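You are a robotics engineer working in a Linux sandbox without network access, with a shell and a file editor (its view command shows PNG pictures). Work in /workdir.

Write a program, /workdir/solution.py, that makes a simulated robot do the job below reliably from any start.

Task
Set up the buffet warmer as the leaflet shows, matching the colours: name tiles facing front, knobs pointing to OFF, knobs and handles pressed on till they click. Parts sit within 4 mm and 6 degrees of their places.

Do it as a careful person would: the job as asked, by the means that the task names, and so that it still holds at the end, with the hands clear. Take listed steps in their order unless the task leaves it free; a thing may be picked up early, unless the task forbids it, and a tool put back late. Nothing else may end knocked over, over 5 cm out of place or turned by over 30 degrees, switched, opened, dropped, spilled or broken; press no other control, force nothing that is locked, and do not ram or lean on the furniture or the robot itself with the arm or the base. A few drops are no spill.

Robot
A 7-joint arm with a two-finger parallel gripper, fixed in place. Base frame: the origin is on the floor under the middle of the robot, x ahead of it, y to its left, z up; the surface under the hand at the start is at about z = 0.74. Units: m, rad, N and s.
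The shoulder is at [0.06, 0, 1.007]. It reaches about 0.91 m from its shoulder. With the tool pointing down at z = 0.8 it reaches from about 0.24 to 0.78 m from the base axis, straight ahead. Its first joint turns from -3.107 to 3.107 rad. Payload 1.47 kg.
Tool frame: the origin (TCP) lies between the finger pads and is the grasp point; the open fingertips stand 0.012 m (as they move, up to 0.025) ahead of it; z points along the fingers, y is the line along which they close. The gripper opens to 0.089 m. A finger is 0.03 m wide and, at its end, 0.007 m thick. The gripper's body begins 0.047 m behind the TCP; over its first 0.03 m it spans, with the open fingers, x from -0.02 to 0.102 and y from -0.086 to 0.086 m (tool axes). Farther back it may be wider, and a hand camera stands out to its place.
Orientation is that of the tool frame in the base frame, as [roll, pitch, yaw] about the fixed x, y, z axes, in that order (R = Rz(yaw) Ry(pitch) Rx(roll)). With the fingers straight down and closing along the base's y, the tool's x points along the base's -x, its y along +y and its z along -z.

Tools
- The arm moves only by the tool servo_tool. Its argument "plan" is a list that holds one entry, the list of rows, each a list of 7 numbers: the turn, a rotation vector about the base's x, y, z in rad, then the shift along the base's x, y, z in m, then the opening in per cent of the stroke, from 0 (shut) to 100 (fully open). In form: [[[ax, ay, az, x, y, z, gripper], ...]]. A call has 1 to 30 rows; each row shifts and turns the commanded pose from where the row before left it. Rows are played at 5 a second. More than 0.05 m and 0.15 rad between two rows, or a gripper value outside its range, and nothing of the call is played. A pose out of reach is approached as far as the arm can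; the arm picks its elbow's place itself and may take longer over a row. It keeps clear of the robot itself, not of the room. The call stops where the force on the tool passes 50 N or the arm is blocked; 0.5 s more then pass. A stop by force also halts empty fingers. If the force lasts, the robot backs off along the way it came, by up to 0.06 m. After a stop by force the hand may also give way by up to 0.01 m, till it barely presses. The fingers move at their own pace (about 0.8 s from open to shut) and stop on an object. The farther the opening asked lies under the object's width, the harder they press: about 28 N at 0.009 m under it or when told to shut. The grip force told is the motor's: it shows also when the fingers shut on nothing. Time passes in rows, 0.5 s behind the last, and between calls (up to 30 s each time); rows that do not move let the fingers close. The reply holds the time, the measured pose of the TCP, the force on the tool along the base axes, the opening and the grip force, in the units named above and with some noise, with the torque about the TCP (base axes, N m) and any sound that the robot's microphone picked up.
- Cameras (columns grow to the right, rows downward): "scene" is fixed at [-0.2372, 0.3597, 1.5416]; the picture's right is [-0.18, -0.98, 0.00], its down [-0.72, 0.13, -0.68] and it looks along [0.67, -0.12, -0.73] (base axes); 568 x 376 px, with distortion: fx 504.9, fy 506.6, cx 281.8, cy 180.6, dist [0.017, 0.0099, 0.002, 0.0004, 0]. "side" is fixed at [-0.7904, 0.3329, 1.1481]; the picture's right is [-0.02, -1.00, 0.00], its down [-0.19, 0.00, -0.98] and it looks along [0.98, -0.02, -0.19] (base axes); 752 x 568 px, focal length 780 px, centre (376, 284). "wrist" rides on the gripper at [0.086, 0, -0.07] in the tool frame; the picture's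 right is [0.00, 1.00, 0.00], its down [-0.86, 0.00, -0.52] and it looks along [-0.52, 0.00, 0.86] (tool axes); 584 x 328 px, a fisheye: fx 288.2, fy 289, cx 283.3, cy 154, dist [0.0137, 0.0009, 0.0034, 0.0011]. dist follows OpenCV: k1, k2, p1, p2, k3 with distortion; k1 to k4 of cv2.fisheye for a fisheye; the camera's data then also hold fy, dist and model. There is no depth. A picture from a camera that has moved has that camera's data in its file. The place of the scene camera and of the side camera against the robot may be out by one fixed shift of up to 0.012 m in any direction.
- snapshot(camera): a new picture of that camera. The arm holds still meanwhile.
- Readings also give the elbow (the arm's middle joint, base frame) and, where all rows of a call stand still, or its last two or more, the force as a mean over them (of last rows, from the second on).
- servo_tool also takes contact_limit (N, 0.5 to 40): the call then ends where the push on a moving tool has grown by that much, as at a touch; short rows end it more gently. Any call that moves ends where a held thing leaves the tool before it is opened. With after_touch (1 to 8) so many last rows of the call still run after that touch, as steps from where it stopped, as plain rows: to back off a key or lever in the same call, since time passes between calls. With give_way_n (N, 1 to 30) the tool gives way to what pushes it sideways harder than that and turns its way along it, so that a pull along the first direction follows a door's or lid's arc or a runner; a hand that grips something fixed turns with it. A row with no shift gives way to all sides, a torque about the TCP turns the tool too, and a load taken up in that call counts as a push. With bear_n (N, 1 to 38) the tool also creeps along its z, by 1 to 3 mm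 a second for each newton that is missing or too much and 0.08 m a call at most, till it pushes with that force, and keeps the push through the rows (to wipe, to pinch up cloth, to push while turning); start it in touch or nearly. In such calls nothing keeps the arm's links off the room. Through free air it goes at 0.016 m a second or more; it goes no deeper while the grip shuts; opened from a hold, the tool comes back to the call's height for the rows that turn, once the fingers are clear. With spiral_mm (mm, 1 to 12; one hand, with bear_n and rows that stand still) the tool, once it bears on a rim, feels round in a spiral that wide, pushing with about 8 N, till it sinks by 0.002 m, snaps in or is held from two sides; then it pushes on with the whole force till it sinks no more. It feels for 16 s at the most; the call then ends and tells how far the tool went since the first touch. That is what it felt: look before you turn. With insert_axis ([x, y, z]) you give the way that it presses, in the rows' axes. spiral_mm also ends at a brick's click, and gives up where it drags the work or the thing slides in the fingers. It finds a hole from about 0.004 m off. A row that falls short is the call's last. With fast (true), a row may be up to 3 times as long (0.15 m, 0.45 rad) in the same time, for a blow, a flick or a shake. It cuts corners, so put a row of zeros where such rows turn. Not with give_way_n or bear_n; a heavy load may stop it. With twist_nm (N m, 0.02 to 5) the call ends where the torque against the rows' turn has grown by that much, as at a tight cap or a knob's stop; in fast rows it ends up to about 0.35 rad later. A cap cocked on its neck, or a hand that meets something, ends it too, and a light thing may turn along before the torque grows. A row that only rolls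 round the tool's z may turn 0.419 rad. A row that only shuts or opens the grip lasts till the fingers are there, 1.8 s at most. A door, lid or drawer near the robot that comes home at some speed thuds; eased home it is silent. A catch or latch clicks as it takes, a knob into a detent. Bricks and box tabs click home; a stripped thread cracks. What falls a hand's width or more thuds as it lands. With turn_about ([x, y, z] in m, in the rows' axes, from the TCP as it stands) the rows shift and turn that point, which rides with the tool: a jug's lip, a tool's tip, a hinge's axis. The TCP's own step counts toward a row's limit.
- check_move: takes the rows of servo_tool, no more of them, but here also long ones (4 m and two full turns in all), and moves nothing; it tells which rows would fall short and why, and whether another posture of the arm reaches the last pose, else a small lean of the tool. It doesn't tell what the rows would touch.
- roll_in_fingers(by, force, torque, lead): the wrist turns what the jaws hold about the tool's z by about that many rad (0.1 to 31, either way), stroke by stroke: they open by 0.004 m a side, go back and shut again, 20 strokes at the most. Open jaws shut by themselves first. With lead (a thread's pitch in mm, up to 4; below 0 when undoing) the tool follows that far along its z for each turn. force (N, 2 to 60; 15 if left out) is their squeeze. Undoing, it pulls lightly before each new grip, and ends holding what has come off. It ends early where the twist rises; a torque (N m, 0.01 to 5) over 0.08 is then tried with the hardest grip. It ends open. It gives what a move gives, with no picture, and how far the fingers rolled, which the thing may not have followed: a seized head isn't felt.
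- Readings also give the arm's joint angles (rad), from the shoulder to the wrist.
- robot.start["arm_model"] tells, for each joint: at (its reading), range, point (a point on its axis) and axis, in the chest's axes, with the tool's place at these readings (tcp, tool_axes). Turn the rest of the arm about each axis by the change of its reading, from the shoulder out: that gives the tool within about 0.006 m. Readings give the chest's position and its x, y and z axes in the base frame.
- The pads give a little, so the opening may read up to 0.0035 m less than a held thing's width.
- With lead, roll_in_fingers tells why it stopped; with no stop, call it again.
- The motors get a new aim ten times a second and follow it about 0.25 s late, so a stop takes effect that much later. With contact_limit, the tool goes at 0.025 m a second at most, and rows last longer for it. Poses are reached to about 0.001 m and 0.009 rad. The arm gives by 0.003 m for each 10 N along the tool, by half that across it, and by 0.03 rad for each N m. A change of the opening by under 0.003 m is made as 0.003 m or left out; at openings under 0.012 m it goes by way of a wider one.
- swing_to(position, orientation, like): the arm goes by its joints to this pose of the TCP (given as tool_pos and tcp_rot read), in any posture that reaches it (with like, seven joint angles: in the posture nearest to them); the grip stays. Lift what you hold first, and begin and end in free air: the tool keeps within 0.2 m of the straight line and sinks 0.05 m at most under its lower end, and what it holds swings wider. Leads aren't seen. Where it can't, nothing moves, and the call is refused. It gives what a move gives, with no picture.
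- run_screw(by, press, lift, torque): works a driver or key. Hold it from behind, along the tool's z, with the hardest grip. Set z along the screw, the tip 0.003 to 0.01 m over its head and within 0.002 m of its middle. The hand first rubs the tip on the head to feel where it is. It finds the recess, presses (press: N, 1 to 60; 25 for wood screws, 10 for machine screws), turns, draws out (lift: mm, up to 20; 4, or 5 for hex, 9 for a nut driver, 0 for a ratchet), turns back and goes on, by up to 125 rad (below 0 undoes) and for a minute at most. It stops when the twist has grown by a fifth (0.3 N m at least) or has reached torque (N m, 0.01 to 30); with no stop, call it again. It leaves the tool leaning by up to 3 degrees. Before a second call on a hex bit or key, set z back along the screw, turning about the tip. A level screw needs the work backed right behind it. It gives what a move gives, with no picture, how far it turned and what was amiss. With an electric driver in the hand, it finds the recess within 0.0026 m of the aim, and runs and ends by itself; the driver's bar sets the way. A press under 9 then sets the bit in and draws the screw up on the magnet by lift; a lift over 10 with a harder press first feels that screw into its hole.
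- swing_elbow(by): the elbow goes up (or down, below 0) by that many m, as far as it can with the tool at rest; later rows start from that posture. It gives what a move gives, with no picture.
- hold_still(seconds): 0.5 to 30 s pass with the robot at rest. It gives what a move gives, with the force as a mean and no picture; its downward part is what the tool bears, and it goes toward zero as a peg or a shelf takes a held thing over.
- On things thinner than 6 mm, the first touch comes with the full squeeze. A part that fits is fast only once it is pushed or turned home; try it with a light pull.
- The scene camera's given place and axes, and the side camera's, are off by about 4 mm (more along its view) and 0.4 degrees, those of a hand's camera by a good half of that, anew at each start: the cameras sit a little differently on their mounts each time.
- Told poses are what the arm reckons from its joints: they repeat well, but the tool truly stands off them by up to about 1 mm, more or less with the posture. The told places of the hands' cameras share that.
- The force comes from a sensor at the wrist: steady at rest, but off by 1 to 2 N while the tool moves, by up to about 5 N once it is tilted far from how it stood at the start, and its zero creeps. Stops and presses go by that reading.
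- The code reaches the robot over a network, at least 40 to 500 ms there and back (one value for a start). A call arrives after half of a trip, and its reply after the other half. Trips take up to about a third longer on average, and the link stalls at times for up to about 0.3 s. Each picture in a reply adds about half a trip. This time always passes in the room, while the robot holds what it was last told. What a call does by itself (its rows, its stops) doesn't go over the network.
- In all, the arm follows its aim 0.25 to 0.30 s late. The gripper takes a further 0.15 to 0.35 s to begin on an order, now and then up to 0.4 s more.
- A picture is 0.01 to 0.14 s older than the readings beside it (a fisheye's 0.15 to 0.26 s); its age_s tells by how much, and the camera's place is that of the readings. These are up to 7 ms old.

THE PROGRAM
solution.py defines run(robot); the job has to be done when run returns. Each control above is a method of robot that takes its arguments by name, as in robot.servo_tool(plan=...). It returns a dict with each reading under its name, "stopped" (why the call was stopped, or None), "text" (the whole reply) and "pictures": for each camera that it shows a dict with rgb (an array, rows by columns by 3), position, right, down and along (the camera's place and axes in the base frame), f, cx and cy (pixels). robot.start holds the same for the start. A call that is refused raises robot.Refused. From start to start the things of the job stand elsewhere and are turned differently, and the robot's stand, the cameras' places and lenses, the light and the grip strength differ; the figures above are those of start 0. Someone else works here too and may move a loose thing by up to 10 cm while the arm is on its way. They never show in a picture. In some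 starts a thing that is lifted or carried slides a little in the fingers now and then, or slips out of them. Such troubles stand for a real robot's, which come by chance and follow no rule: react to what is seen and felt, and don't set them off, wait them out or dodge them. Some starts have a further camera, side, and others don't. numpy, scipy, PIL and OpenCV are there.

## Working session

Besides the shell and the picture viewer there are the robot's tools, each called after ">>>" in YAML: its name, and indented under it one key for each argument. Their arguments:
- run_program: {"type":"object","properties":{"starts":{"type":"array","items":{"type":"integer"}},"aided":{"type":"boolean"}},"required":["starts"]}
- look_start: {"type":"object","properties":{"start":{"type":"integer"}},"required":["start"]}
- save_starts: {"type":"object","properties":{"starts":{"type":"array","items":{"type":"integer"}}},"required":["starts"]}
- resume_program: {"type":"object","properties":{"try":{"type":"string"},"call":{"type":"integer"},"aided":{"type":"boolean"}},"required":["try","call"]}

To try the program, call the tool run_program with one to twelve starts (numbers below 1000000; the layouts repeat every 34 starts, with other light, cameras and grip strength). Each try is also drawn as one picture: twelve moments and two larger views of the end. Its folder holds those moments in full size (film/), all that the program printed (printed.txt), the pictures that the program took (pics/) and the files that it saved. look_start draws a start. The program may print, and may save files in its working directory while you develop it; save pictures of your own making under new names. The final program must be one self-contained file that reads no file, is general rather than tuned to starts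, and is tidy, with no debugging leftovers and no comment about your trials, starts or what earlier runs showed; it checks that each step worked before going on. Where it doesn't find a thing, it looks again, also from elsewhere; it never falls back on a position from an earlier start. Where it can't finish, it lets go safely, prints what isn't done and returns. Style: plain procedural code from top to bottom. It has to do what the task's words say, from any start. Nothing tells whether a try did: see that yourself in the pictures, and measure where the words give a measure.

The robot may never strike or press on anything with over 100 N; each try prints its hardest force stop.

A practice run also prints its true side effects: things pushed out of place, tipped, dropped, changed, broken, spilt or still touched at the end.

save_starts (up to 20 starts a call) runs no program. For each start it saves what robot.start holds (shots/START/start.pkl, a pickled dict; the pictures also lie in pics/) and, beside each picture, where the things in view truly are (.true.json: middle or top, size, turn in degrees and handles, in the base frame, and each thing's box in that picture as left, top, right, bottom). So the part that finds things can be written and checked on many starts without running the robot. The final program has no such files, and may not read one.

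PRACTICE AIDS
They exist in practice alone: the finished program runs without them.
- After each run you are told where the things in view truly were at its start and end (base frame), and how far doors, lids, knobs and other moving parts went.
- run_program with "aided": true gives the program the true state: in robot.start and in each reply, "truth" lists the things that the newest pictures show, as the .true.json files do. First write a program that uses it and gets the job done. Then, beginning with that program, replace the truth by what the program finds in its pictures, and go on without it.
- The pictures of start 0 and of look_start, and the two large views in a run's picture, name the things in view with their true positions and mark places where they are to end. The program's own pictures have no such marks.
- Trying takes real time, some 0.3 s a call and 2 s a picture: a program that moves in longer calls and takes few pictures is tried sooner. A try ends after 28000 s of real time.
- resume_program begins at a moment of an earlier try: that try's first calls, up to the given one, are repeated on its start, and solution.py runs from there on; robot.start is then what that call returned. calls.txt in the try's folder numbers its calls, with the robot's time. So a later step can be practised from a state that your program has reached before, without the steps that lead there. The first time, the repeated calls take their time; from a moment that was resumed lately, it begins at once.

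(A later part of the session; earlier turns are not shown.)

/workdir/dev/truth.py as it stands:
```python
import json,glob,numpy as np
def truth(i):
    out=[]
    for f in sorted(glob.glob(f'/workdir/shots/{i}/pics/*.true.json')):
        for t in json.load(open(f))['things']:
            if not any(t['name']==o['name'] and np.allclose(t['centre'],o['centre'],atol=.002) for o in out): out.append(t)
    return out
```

View /workdir/view/a.png

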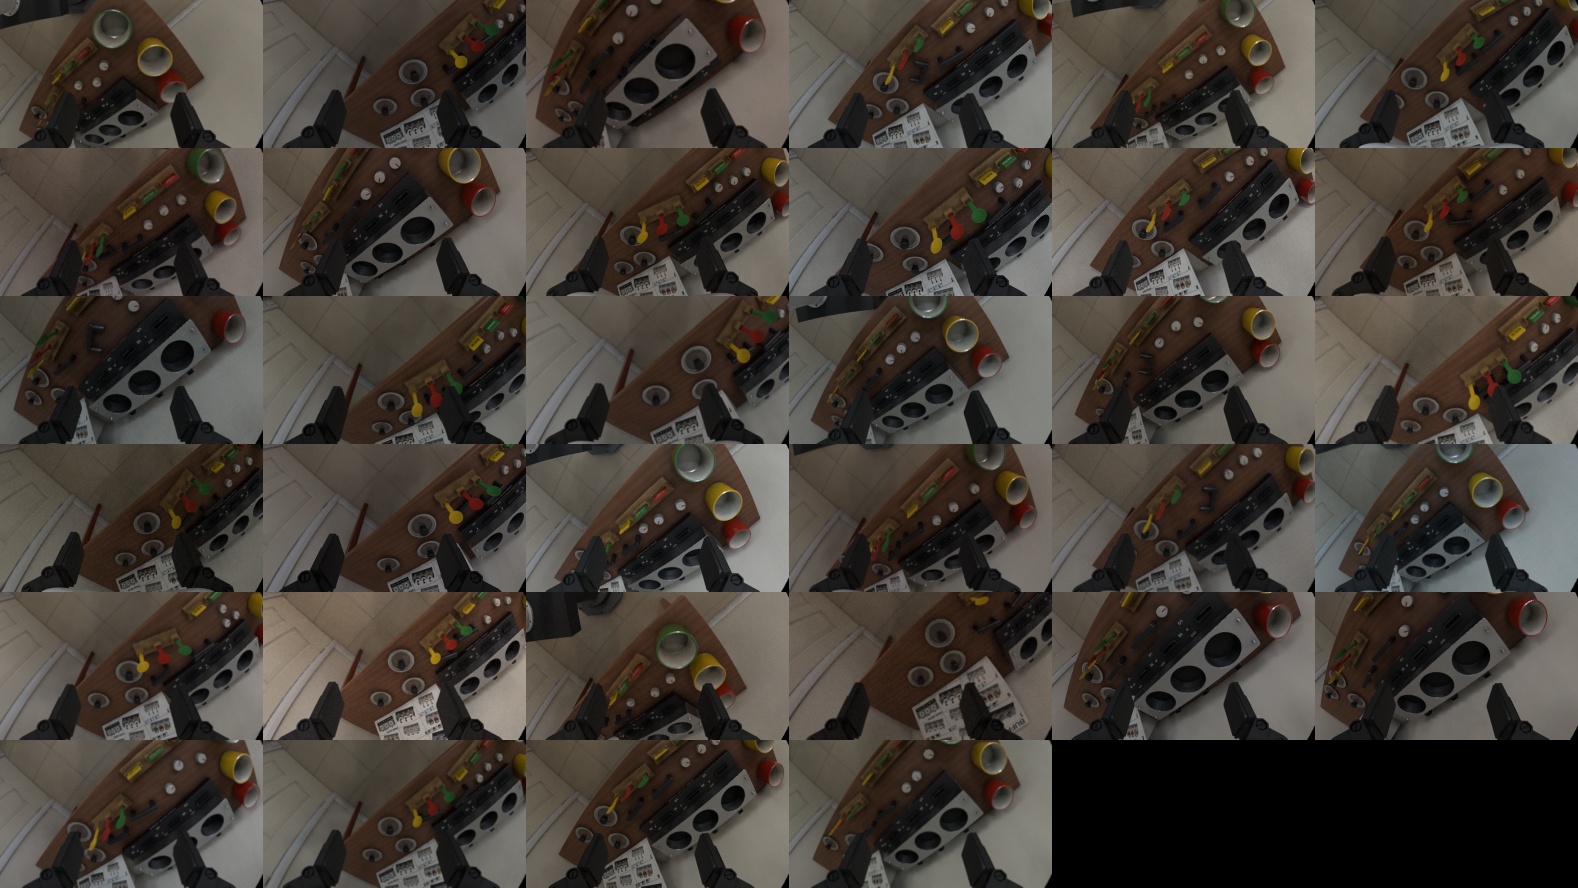

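```bash
cd /workdir; mkdir -p src; cat > src/a_head.py <<'E'
"""Set up the buffet warmer as its leaflet shows.

The hand camera finds the warmer and the parts. Each part is then looked at again, picked up, measured in
the fingers, set into its place and checked: handles, knobs, crocks, lids, name tiles, spoons.
Poses are 4 x 4 matrices in the base frame; lengths are in metres.
"""
from types import SimpleNamespace

import cv2
import numpy as np
from scipy.optimize import least_squares
from scipy.spatial.transform import Rotation

UP = np.array([0.0, 0.0, 1.0])
TABLE_HEIGHT = 0.74
STROKE = 0.089

S = SimpleNamespace()  # all that the program knows of the robot and the table


class Failed(Exception):
    """A step did not work; the message says why."""


# ---------------------------------------------------------------- shapes

# Solids are (form, centre, half sizes) in mm, in the frame of their thing: origin under its middle, x to the
# right, y to the back, z up, as it stands on the finished warmer.
WELLS = (-125, 0, 125)
SHAPES = {
    "warmer": [("box", (0, 0, 38), (215, 62, 38)), ("box", (0, -94, 16), (215, 32.5, 16))]
              + [("box", (x - 27, -95, 39), (27, 8, 7)) for x in WELLS]
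              + [("box", (x, 72, 56), (11, 10, 20)) for x in WELLS]
              + [("disc", (x + 30, -95, 38), (3, 3, 6)) for x in WELLS]
              + [("disc", (x, y, 81), (4, 4, 5)) for x in (-200, 200) for y in (-36, 36)],
    "handle": [("box", (0, 0, 40.5), (46, 8.5, 5.5))] + [("disc", (x, 0, 17.5), (9.5, 9.5, 17.5)) for x in (-36, 36)],
    "knob": [("disc", (0, 0, 10), (15, 15, 10))],
    "crock": [("disc", (0, 0, 38), (48, 48, 38))],
    "lid": [("disc", (0, 0, 10), (49.5, 49.5, 3)), ("disc", (0, 0, 39), (14.5, 14.5, 8)),
            ("disc", (0, 0, 22), (10, 10, 9)), ("disc", (0, 0, 9), (36, 36, 9))],
    "tile": [("box", (0, 0, 22), (22, 3, 22))],
    "spoon": [("box", (0, 0, 42), (6, 3, 42)), ("bowl", (0, 0, 104), (17, 3.5, 24))],
    "tile rack": [("box", (0, 0, -6), (38, 23, 6)), ("box", (0, 0, 7), (27, 8, 7))],
    "spoon rack": [("box", (0, 0, -6), (31, 23, 6)), ("box", (0, 0, 15), (11, 8, 15))],
    "leaflet": [("box", (0, 30, 149), (212, 30, 149))],
    "table": [("box", (0, 0, -500), (2000, 2000, 500))],
    "wall": [("box", (0, 500, 0), (2000, 500, 2000))],
    "unseen": [("box", (0, 0, 70), (2000, 2000, 70))],
}


# ---------------------------------------------------------------- poses

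def unit(v):
    return v / (np.linalg.norm(v, axis=-1, keepdims=True) + 1e-12)


def pose(position=(0, 0, 0), turn=(0, 0, 0)):
    """The pose at a position, turned by a rotation vector."""
    T = np.eye(4)
    T[:3, :3] = cv2.Rodrigues(np.array(turn, float))[0]
    T[:3, 3] = position
    return T


def spin(angle):
    return pose(turn=(0, 0, angle))


def frame(position, z, x):
    """The pose whose z axis is z and whose x axis is as near to x as it can be."""
    z = unit(np.array(z, float))
    x = unit(x - z * np.dot(x, z))
    T = pose(position)
    T[:3, :3] = np.column_stack([x, np.cross(z, x), z])
    return T


def shifted(T, step):
    return pose(step) @ T


def carry(T, points):
    return points @ T[:3, :3].T + T[:3, 3]


def difference(A, B):
    """The shift and the turn (base axes) that lead from pose A to pose B."""
    return B[:3, 3] - A[:3, 3], Rotation.from_matrix(B[:3, :3] @ A[:3, :3].T).as_rotvec()


def between(A, B, share):
    step, turn = difference(A, B)
    T = pose(turn=turn * share) @ A
    T[:3, 3] = A[:3, 3] + step * share
    return T


def heading(v):
    return np.arctan2(v[1], v[0])


def new_thing(kind, where, colour=None):
    return SimpleNamespace(kind=kind, pose=where, colour=colour, place=None)

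E
cat > src/b_arm.py <<'E'

# ---------------------------------------------------------------- kinematics

def load_arm(start):
    model, chest = start["arm_model"], np.array(start["chest position"])
    axes = np.array(model["tool_axes"])
    S.arm = SimpleNamespace(at=np.array(model["at"]), axes=unit(np.array(model["axis"])),
                            points=np.array(model["point"]) + chest,
                            tool=frame(model["tcp"] + chest, axes[2], axes[0]),
                            low=np.array(model["range"])[:, 0] + 0.08, high=np.array(model["range"])[:, 1] - 0.08)
    S.arm.low[3] = 0.62  # the arm is at full stretch a little below this elbow angle
    S.shoulder = S.arm.points[0]


def forward(q):
    """Tool poses, joint points and joint axes for rows of joint angles."""
    T, points, axes = np.tile(np.eye(4), (len(q), 1, 1)), [], []
    for angle, point, axis in zip((q - S.arm.at).T, S.arm.points, S.arm.axes):
        points.append(T[:, :3, :3] @ point + T[:, :3, 3])
        axes.append(T[:, :3, :3] @ axis)
        joint = np.tile(np.eye(4), (len(q), 1, 1))
        joint[:, :3, :3] = Rotation.from_rotvec(np.outer(angle, axis)).as_matrix()
        joint[:, :3, 3] = point - joint[:, :3, :3] @ point
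        T = T @ joint
    return T @ S.arm.tool, np.stack(points, 1), np.stack(axes, 1)


def inverse(goals, q, relax=0):
    """Joint angles for the goal poses, found from q on, and whether they reach them.

    For the first `relax` rounds the posture also drifts to one with the elbow up and the wrist unrolled.
    """
    q = np.array(q, float)
    for k in range(relax + 14):
        T, points, axes = forward(q)
        turn = Rotation.from_matrix(goals[:, :3, :3] @ T[:, :3, :3].transpose(0, 2, 1)).as_rotvec()
        error = np.hstack([goals[:, :3, 3] - T[:, :3, 3], 0.3 * turn])
        J = np.concatenate([np.cross(axes, T[:, None, :3, 3] - points), 0.3 * axes], 2)
        drift = -q * [0, 0, 0.3, 0, 0.1, 0, 0] * (k < relax)
        drift[:, 6] -= np.sign(q[:, 6]) * np.maximum(abs(q[:, 6]) - 2.4, 0) * (k < relax)
        missing = error - np.einsum("nij,ni->nj", J, drift)
        damped = J.transpose(0, 2, 1) @ J + (1e-3 if k < relax / 2 else 2e-5) * np.eye(6)
        step = drift + (J @ np.linalg.solve(damped, missing[..., None]))[..., 0]
        q += step / np.maximum(abs(step).max(1, keepdims=True) / 0.35, 1)
        q = np.clip(q, S.arm.low, S.arm.high)
    return q, np.linalg.norm(error, axis=1) < 0.0005


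def strain(q):
    """How awkward postures are: elbow aside or stretched or folded, wrist rolled, joints near their ends."""
    near_end = np.maximum(0.35 - np.minimum(q - S.arm.low, S.arm.high - q), 0).sum(-1)
    return (0.5 * q[..., 2] ** 2 + 0.15 * q[..., 4] ** 2 + 0.08 * q[..., 6] ** 2 + 4 * near_end
            + 4 * np.maximum(-0.7 - q[..., 1], 0) + 4 * np.maximum(q[..., 3] - 2.7, 0))


def postures(goals):
    """The easiest posture for each goal pose, and its strain (infinite where the pose is out of reach)."""
    goals = np.array(goals)
    offset = goals[:, :3, 3] - 0.2 * goals[:, :3, 2] - S.shoulder
    bearing = np.arctan2(offset[:, 1], offset[:, 0])
    roll = (bearing - np.arctan2(goals[:, 1, 1], goals[:, 0, 1]) + np.pi / 2) % (2 * np.pi) - np.pi
    seeds = []
    for bend, aside in ((1.0, 0), (-0.7, 0), (1.0, -0.6), (1.0, 0.6)):
        seed = np.tile([0, 0.2, aside, 1.9, 0, bend, 0], (len(goals), 1))
        seed[:, 0], seed[:, 6] = bearing - aside, roll if aside == 0 else np.where(abs(roll) > 2.4, 4 * aside, roll)
        seeds.append(seed)
    q, reached = inverse(np.tile(goals, (len(seeds), 1, 1)), np.vstack(seeds), relax=30)
    cost = np.where(reached, strain(q), np.inf).reshape(len(seeds), -1)
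    best, each = cost.argmin(0), np.arange(len(goals))
    return q.reshape(len(seeds), -1, 7)[best, each], cost[best, each]


def follow(q, goal):
    """The postures along the straight way from posture q to a goal pose, or None if the arm cannot follow it."""
    start = forward(q[None])[0][0]
    step, turn = difference(start, goal)
    count = int(max(np.linalg.norm(step) / 0.025, np.linalg.norm(turn) / 0.2)) + 1
    way = [q]
    for k in range(1, count + 1):
        after, reached = inverse(between(start, goal, k / count)[None], way[-1][None])
        if not reached[0] or abs(after[0] - way[-1]).max() > 0.6:
            return None
        way.append(after[0])
    return np.array(way)


# ---------------------------------------------------------------- clearance

def box_points(centre, half, spacing):
    """Points all over the faces of a box."""
    axes = [np.linspace(-h, h, int(np.ceil(2 * h / spacing)) + 1) for h in half]
    grid = np.stack(np.meshgrid(*axes), -1).reshape(-1, 3)
    return grid[(abs(grid) >= np.array(half) - 1e-9).any(1)] + centre


def fingertip(gap):
    """How far the fingertips stand ahead of the TCP at an opening."""
    return np.sqrt(0.055 ** 2 - (gap / 2 - 0.009) ** 2) - 0.030


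def finger_boxes(gap):
    """(centre, half sizes) of the pads, finger backs, finger joints and knuckles in the tool frame."""
    tip, boxes = fingertip(gap), []
    span = np.interp(gap, (0, 0.027, 0.049, STROKE), (0.052, 0.064, 0.072, 0.086))
    back = np.interp(gap, (0, 0.027, 0.049, STROKE), (0.042, 0.048, 0.056, 0.072))
    for side in (-1, 1):
        joint = np.array([0, side * (gap / 2 + 0.011), tip - 0.05])
        knuckle = np.array([0, side * (span - 0.008), -back])
        boxes += [((0, side * (gap / 2 + 0.0035), tip - 0.02), (0.0155, 0.0035, 0.02)),
                  ((0, side * (gap / 2 + 0.0105), tip - 0.023), (0.009, 0.0035, 0.017)),
                  (joint, (0.0155, 0.009, 0.01)), ((joint + knuckle) / 2, (0.009, 0.011, 0.009)),
                  (knuckle, (0.009, 0.008, 0.008))]
    return boxes


def hand_points(gap):
    """Points over the hand in the tool frame, and the room that each should have around it."""
    body = [((0.007, 0, -0.064), (0.027, 0.052, 0.018)), ((0, 0, -0.13), (0.036, 0.052, 0.048)),
            ((-0.043, 0, -0.099), (0.013, 0.026, 0.019)), ((0.091, 0, -0.083), (0.017, 0.014, 0.017))]
    fingers = np.vstack([box_points(centre, half, 0.011) for centre, half in finger_boxes(gap)])
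    body = np.vstack([box_points(centre, half, 0.015) for centre, half in body])
    return np.vstack([fingers, body]), np.r_[np.zeros(len(fingers)), np.full(len(body), 0.002)]


def part_points(kind):
    """Points over a part, in its own frame."""
    clouds = []
    for form, centre, half in SHAPES[kind]:
        points = box_points((0, 0, 0), half, 12)
        if form == "disc":
            points[:, :2] /= np.maximum(np.hypot(points[:, :1], points[:, 1:2]) / half[0], 1)
        clouds.append((points + centre) / 1000)
    return np.vstack(clouds)


def solids(things):
    """The solids of some things, as arrays."""
    rows = [(thing.pose @ pose(np.array(centre) / 1000), np.array(half) / 1000, form == "disc",
             thing.kind in ("table", "warmer")) for thing in things for form, centre, half in SHAPES[thing.kind]]
    poses, halves, discs, exact = (np.array(column) for column in zip(*rows))
    return SimpleNamespace(poses=poses, halves=halves, discs=discs, exact=exact)


def obstacles(*but):
    return solids([thing for thing in S.things if not any(thing is other for other in (S.held, *but))])


def distances(points, room, among=slice(None)):
    """Signed distances from points (columns) to solids (rows)."""
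    poses, halves, discs = room.poses[among], room.halves[among], room.discs[among]
    local = (points[None] - poses[:, None, :3, 3]) @ poses[:, :3, :3]
    out = abs(local) - halves[:, None]
    out[discs, :, 0] = np.hypot(local[discs, :, 0], local[discs, :, 1]) - halves[discs, :1]
    out[discs, :, 1] = -1
    return np.linalg.norm(np.maximum(out, 0), axis=2) + np.minimum(out.max(2), 0)


def clearance(way, room, hand, trust=1):
    """The least room that hand and forearm have in the postures of a way, up to 0.05.

    The room to the table and the warmer, whose places are well known, counts `trust` times.
    """
    least = 0.05
    for T, joints in zip(*forward(np.atleast_2d(way))[:2]):
        wrist, elbow = joints[4], joints[3]
        arm = [*carry(T, np.array([(0, 0, -0.2), (0, 0, -0.25)])), *(wrist + k * (elbow - wrist) / 4 for k in range(4))]
        for points, pad in ((carry(T, hand[0]), hand[1]), (np.array(arm), [0.045, 0.045, 0.06, 0.065, 0.07, 0.07])):
            middle = (points.max(0) + points.min(0)) / 2
            near = distances(middle[None], room)[:, 0] < np.linalg.norm(points - middle, axis=1).max() + 0.08
            if near.any():
                gaps = (distances(points, room, near) - pad).min(1)
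                least = min(least, (gaps * np.where(room.exact[near], trust, 1)).min())
    return least


def hand_and_load():
    points, pad = hand_points(S.gap)
    if S.held is None:
        return points, pad
    load = carry(S.in_hand, part_points(S.held.kind))
    return np.vstack([points, load]), np.r_[pad, np.zeros(len(load))]


# ---------------------------------------------------------------- moving

def note(reply):
    """Keep the readings of a reply."""
    S.tool = pose(reply["tool_pos"], Rotation.from_euler("xyz", reply["tcp_rot"]).as_rotvec())
    S.joints, S.gap, S.force = np.array(reply["joint angles"]), reply["finger_gap"], np.array(reply["force"])
    return reply


def play(rows, **options):
    """Play rows of (turn, shift) with the opening last asked for."""
    rows = [[float(value) for value in (*row, S.opening)] for row in rows]
    return note(S.robot.servo_tool(plan=[rows], **options))


def glide(goal, pace=0.03, rest=0, **options):
    """Move the tool straight to a pose, at most `pace` metres a row. Returns the last reply."""
    step, turn = difference(S.tool, goal)
    count = int(max(np.linalg.norm(step) / pace, np.linalg.norm(turn) / 0.12)) + 1
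    rows = [np.r_[turn, step] / count] * count + [np.zeros(6)] * rest
    for first in range(0, len(rows), 30):
        reply = play(rows[first:first + 30], **options)
        if reply["stopped"]:
            break
    return reply


def set_gap(gap):
    S.opening = 100 * min(gap / STROKE, 1)
    return play([np.zeros(6)] * 2)


def swing(goal, q):
    try:
        return note(S.robot.swing_to(position=goal[:3, 3].tolist(), like=q.tolist(),
                                     orientation=Rotation.from_matrix(goal[:3, :3]).as_euler("xyz").tolist()))
    except S.robot.Refused:
        return None


def lifted(T, q, level):
    """The pose above T at a level, drawn in toward the shoulder if need be, and the way there from posture q."""
    rise = max(level - T[2, 3], 0)
    inward = unit((S.shoulder - T[:3, 3]) * [1, 1, 0])
    for slant in (0, 0.3, 0.7):
        high = shifted(T, rise * (UP + slant * inward))
        way = follow(q, high)
        if way is not None:
            return high, way
    return None, None


def travel(goal, q):
    """Go to a pose and posture by a way that is clear of everything: straight, or else up, across and down."""
    room, hand = obstacles(), hand_and_load()
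    at_ends = min(clearance(S.joints, room, hand), clearance(q, room, hand), 0.02)
    way = follow(S.joints, goal)
    if way is not None and abs(way[-1] - q).max() < 0.35 and clearance(way, room, hand) > at_ends - 0.003:
        return arrived(glide(goal, rest=1))
    for level in S.table + np.array([0.16, 0.20, 0.24, 0.28, 0.33, 0.38]):
        (start, up), (end, down) = lifted(S.tool, S.joints, level), lifted(goal, q, level)
        if up is None or down is None or min(clearance(w, room, hand) for w in (up, down)) < at_ends - 0.005:
            continue
        across = np.linspace(up[-1], down[-1], int(abs(up[-1] - down[-1]).max() / 0.08) + 2)
        if clearance(across, room, hand) < 0.03:
            continue
        if start[2, 3] > S.tool[2, 3] + 0.003:
            arrived(glide(start))
        reply = swing(end, down[-1])
        if reply is not None:
            arrived(reply)
            return arrived(glide(goal, rest=1))
    raise Failed("there is no clear way for the arm")


def arrived(reply):
    if reply["stopped"]:
        raise Failed("the arm was stopped on its way: " + reply["stopped"])

E
cat > src/c_cam.py <<'E'

# ---------------------------------------------------------------- cameras

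def camera_pose(picture):
    """The camera's told pose: x to the picture's right, y down, z along the view."""
    return frame(picture["position"], picture["along"], np.array(picture["right"], float))


def new_view(picture, on_hand):
    """A picture with its camera's data and, for the hand camera, the state of the hand when it was taken."""
    height, width = picture["rgb"].shape[:2]
    return SimpleNamespace(rgb=picture["rgb"], told=camera_pose(picture), on_hand=on_hand, size=(width, height),
                           focus=np.array([picture["f"], picture.get("fy", picture["f"])]),
                           centre=np.array([picture["cx"], picture["cy"]]), dist=picture.get("dist", np.zeros(5)),
                           fisheye=picture.get("model") == "fisheye", gap=S.gap,
                           smooth=cv2.GaussianBlur(picture["rgb"].astype(np.float32), (0, 0), 0.6))


def eye(view):
    """The camera's true pose, as far as it is known."""
    return view.told @ S.mount_error if view.on_hand else view.told


def project(view, points):
    """Pixels (column, row) of points."""
    T, k = eye(view), view.dist
    x, y, z = np.moveaxis((points - T[:3, 3]) @ T[:3, :3], -1, 0)
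    if view.fisheye:
        radius = np.hypot(x, y) + 1e-12
        angle = np.arctan2(radius, z)
        scale = angle * np.polyval([k[3], k[2], k[1], k[0], 1], angle ** 2) / radius
        a, b = x * scale, y * scale
    else:
        x, y = x / np.maximum(z, 0.01), y / np.maximum(z, 0.01)
        r2 = np.minimum(x * x + y * y, 4)
        scale = np.polyval([k[4], k[1], k[0], 1], r2)
        a = x * scale + 2 * k[2] * x * y + k[3] * (r2 + 2 * x * x)
        b = y * scale + 2 * k[3] * x * y + k[2] * (r2 + 2 * y * y)
    return np.stack([a, b], -1) * view.focus + view.centre


def sample(image, pixels):
    """The values of an image at a 2D array of pixels."""
    return cv2.remap(image, pixels.astype(np.float32), None, cv2.INTER_LINEAR)


def snapshot(camera="wrist"):
    return new_view(S.robot.snapshot(camera=camera)["pictures"][camera], camera == "wrist")


def look(target, distance, lean=0.0, roll=0.0):
    """Take a picture of a point from about a distance, looking down and outward by about `lean`."""
    goals, costs = [], []
    for more_lean in (0, 0.2, 0.4, 0.6, -0.2):
        for more_roll in (0, -0.3, 0.3, -0.6, 0.6):
            for further in (1, 1.15, 1.35):
                outward = unit((target - S.shoulder) * [1, 1, 0])
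                sight = unit(np.tan(lean) * S.back + np.tan(more_lean) * outward - UP)
                camera = frame(target - further * distance * sight, sight, np.cross(S.back, UP))
                goals.append(camera @ spin(roll + more_roll) @ np.linalg.inv(S.mount))
                costs.append(3 * abs(more_lean) + 2 * abs(more_roll) + 4 * (further - 1))
    q, strains = postures(goals)
    costs, room, hand = strains + costs, obstacles(), hand_and_load()
    for k in np.argsort(costs)[:30]:
        if np.isfinite(costs[k]) and clearance(q[k], room, hand) > 0.035:
            try:
                travel(goals[k], q[k])
                return snapshot()
            except Failed:
                continue
    raise Failed("there is no place to look from")

E
cat > dev/collect.py <<'E'
import pickle
def run(robot):
    S.robot=robot; note(robot.start); load_arm(robot.start); S.opening=100; S.held=None; S.table=TABLE_HEIGHT; S.mount_error=np.eye(4)
    S.mount=np.linalg.inv(S.tool)@camera_pose(robot.start['pictures']['wrist'])
    T=robot.start['truth']; w=[t for t in T if 'warmer' in t['name']][0]
    W=pose(w['centre'][:2]+[.74],(0,0,np.radians(w['yaw'])))@pose((0,.0225,0))
    F=W if W[:3,1]@W[:3,3]>0 else W@spin(np.pi)@pose((0,.04,0)); S.back=F[:3,1]
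    S.things=[new_thing('unseen',pose((0,0,.74))),new_thing('wall',F@pose((0,.11,0))),new_thing('leaflet',F@pose((.43,-.09,0),(-.35,0,0)))]
    V=[]
    for u in (-.33,0,.35): V.append(look(carry(F,np.array([u,-.16,0])),.38))
    V.append(look(carry(F,np.array([.45,-.01,.14])),.36,lean=.8))
    for lean,roll,d in ((.25,1.3,.3),(.25,-1.3,.3),(.7,0,.26)): V.append(look(carry(W,np.array([0,0,.076])),d,lean,roll)); print(S.joints)
    for v in V: del v.smooth
    pickle.dump((V,S.mount),open('views.pkl','wb'))
E
cat src/a_head.py src/b_arm.py src/c_cam.py dev/collect.py > solution.py; cat > dev/t7.py <<'E'
import sys,time; sys.path.insert(0,'/workdir'); sys.path.insert(0,'/workdir/dev')
import solution as s, numpy as np
from cam import start
from truth import truth
from scipy.spatial.transform import Rotation
class Fake:
    class Refused(Exception): pass
    def __init__(self,i):
        self.start=start(i); self.start['truth']=truth(i); self.q=np.array(self.start['joint angles'])
    def rep(self,T): return dict(stopped=None,tool_pos=T[:3,3],tcp_rot=Rotation.from_matrix(T[:3,:3]).as_euler('xyz'),finger_gap=.089,force=[0,0,0],**{'joint angles':self.q})
    def servo_tool(self,plan,**k):
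        T=s.forward(self.q[None])[0][0]; r=np.array(plan[0]).sum(0); G=s.pose(turn=r[:3])@T; G[:3,3]=T[:3,3]+r[3:6]
        self.q=s.follow(self.q,G)[-1]; print('  servo',r[3:6].round(2),end=''); return self.rep(G)
    def swing_to(self,position,orientation,like):
        self.q=np.array(like); print('  swing',self.q.round(2),end=''); return self.rep(s.forward(self.q[None])[0][0])
    def snapshot(self,camera): print(); return self.start
if __name__=='__main__':
    import os; os.chdir('/tmp')
    for i in (6,27): t=time.time(); s.run(Fake(i)); print(time.time()-t)
E
python3 dev/t7.py
```

```text
  servo [-0.01  0.24 -0.03]
  swing [ 0.22 -0.06 -0.02  2.14  0.5   0.66 -0.94]  servo [ 0. -0.  0.]
  servo [ 0.2  -0.24 -0.01]
  servo [ 0.1  -0.07  0.03]
  swing [ 0.61  0.29 -0.1   1.78 -0.64  0.64  1.52]  servo [-0.  0.  0.]
[ 0.60522918  0.2890941  -0.09735864  1.7776724  -0.63629204  0.6444305
  1.51608777]
  swing [ 0.06  0.85  0.14  0.83  0.55  1.51 -2.07]  servo [-0.  0.  0.]
[ 0.05688006  0.84893834  0.13738262  0.82954138  0.55008334  1.51218516
 -2.06843709]
  swing [-0.02  0.45 -0.08  1.98 -1.39 -0.86  0.86]  servo [ 0.   -0.   -0.02]
[-0.01920946  0.49349326 -0.07010428  2.00715189 -1.33241405 -0.8734407
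  0.7690617 ]
4.993402719497681
  swing [ 1.6  -0.1   0.05  2.16 -0.58  0.82  1.24]  servo [0. 0. 0.]
  swing [ 0.83 -0.75 -0.    2.74 -0.08  0.61  0.13]  servo [ 0. -0. -0.]
  swing [-0.03 -0.18 -0.07  2.24  0.56  0.79 -1.19]  servo [ 0. -0.  0.]
  swing [-0.51  0.08  0.02  2.2   1.6   1.18 -2.24]  servo [-0. -0.  0.]
  servo [0.   0.   0.04]  swing [ 1.11 -0.04  0.01  1.93 -0.69  1.17  1.98]  servo [ 0.    0.   -0.07]
[ 1.0974525   0.00896522 -0.00276457  2.0564966  -0.74994243  1.02845845
  2.09805343]
  swing [ 0.53 -0.04 -0.02  2.12  0.77  0.95 -2.03]  servo [-0.  0.  0.]
[ 0.53035214 -0.0411159  -0.01605842  2.12427308  0.76547023  0.94837617
 -2.03016505]
  swing [ 1.39  0.01  0.    2.68  1.29 -0.86 -0.16]  servo [ 0. -0. -0.]
[ 1.39067941  0.00787106  0.00399143  2.67598569  1.29118279 -0.8619858
 -0.15877528]
3.9748682975769043
```

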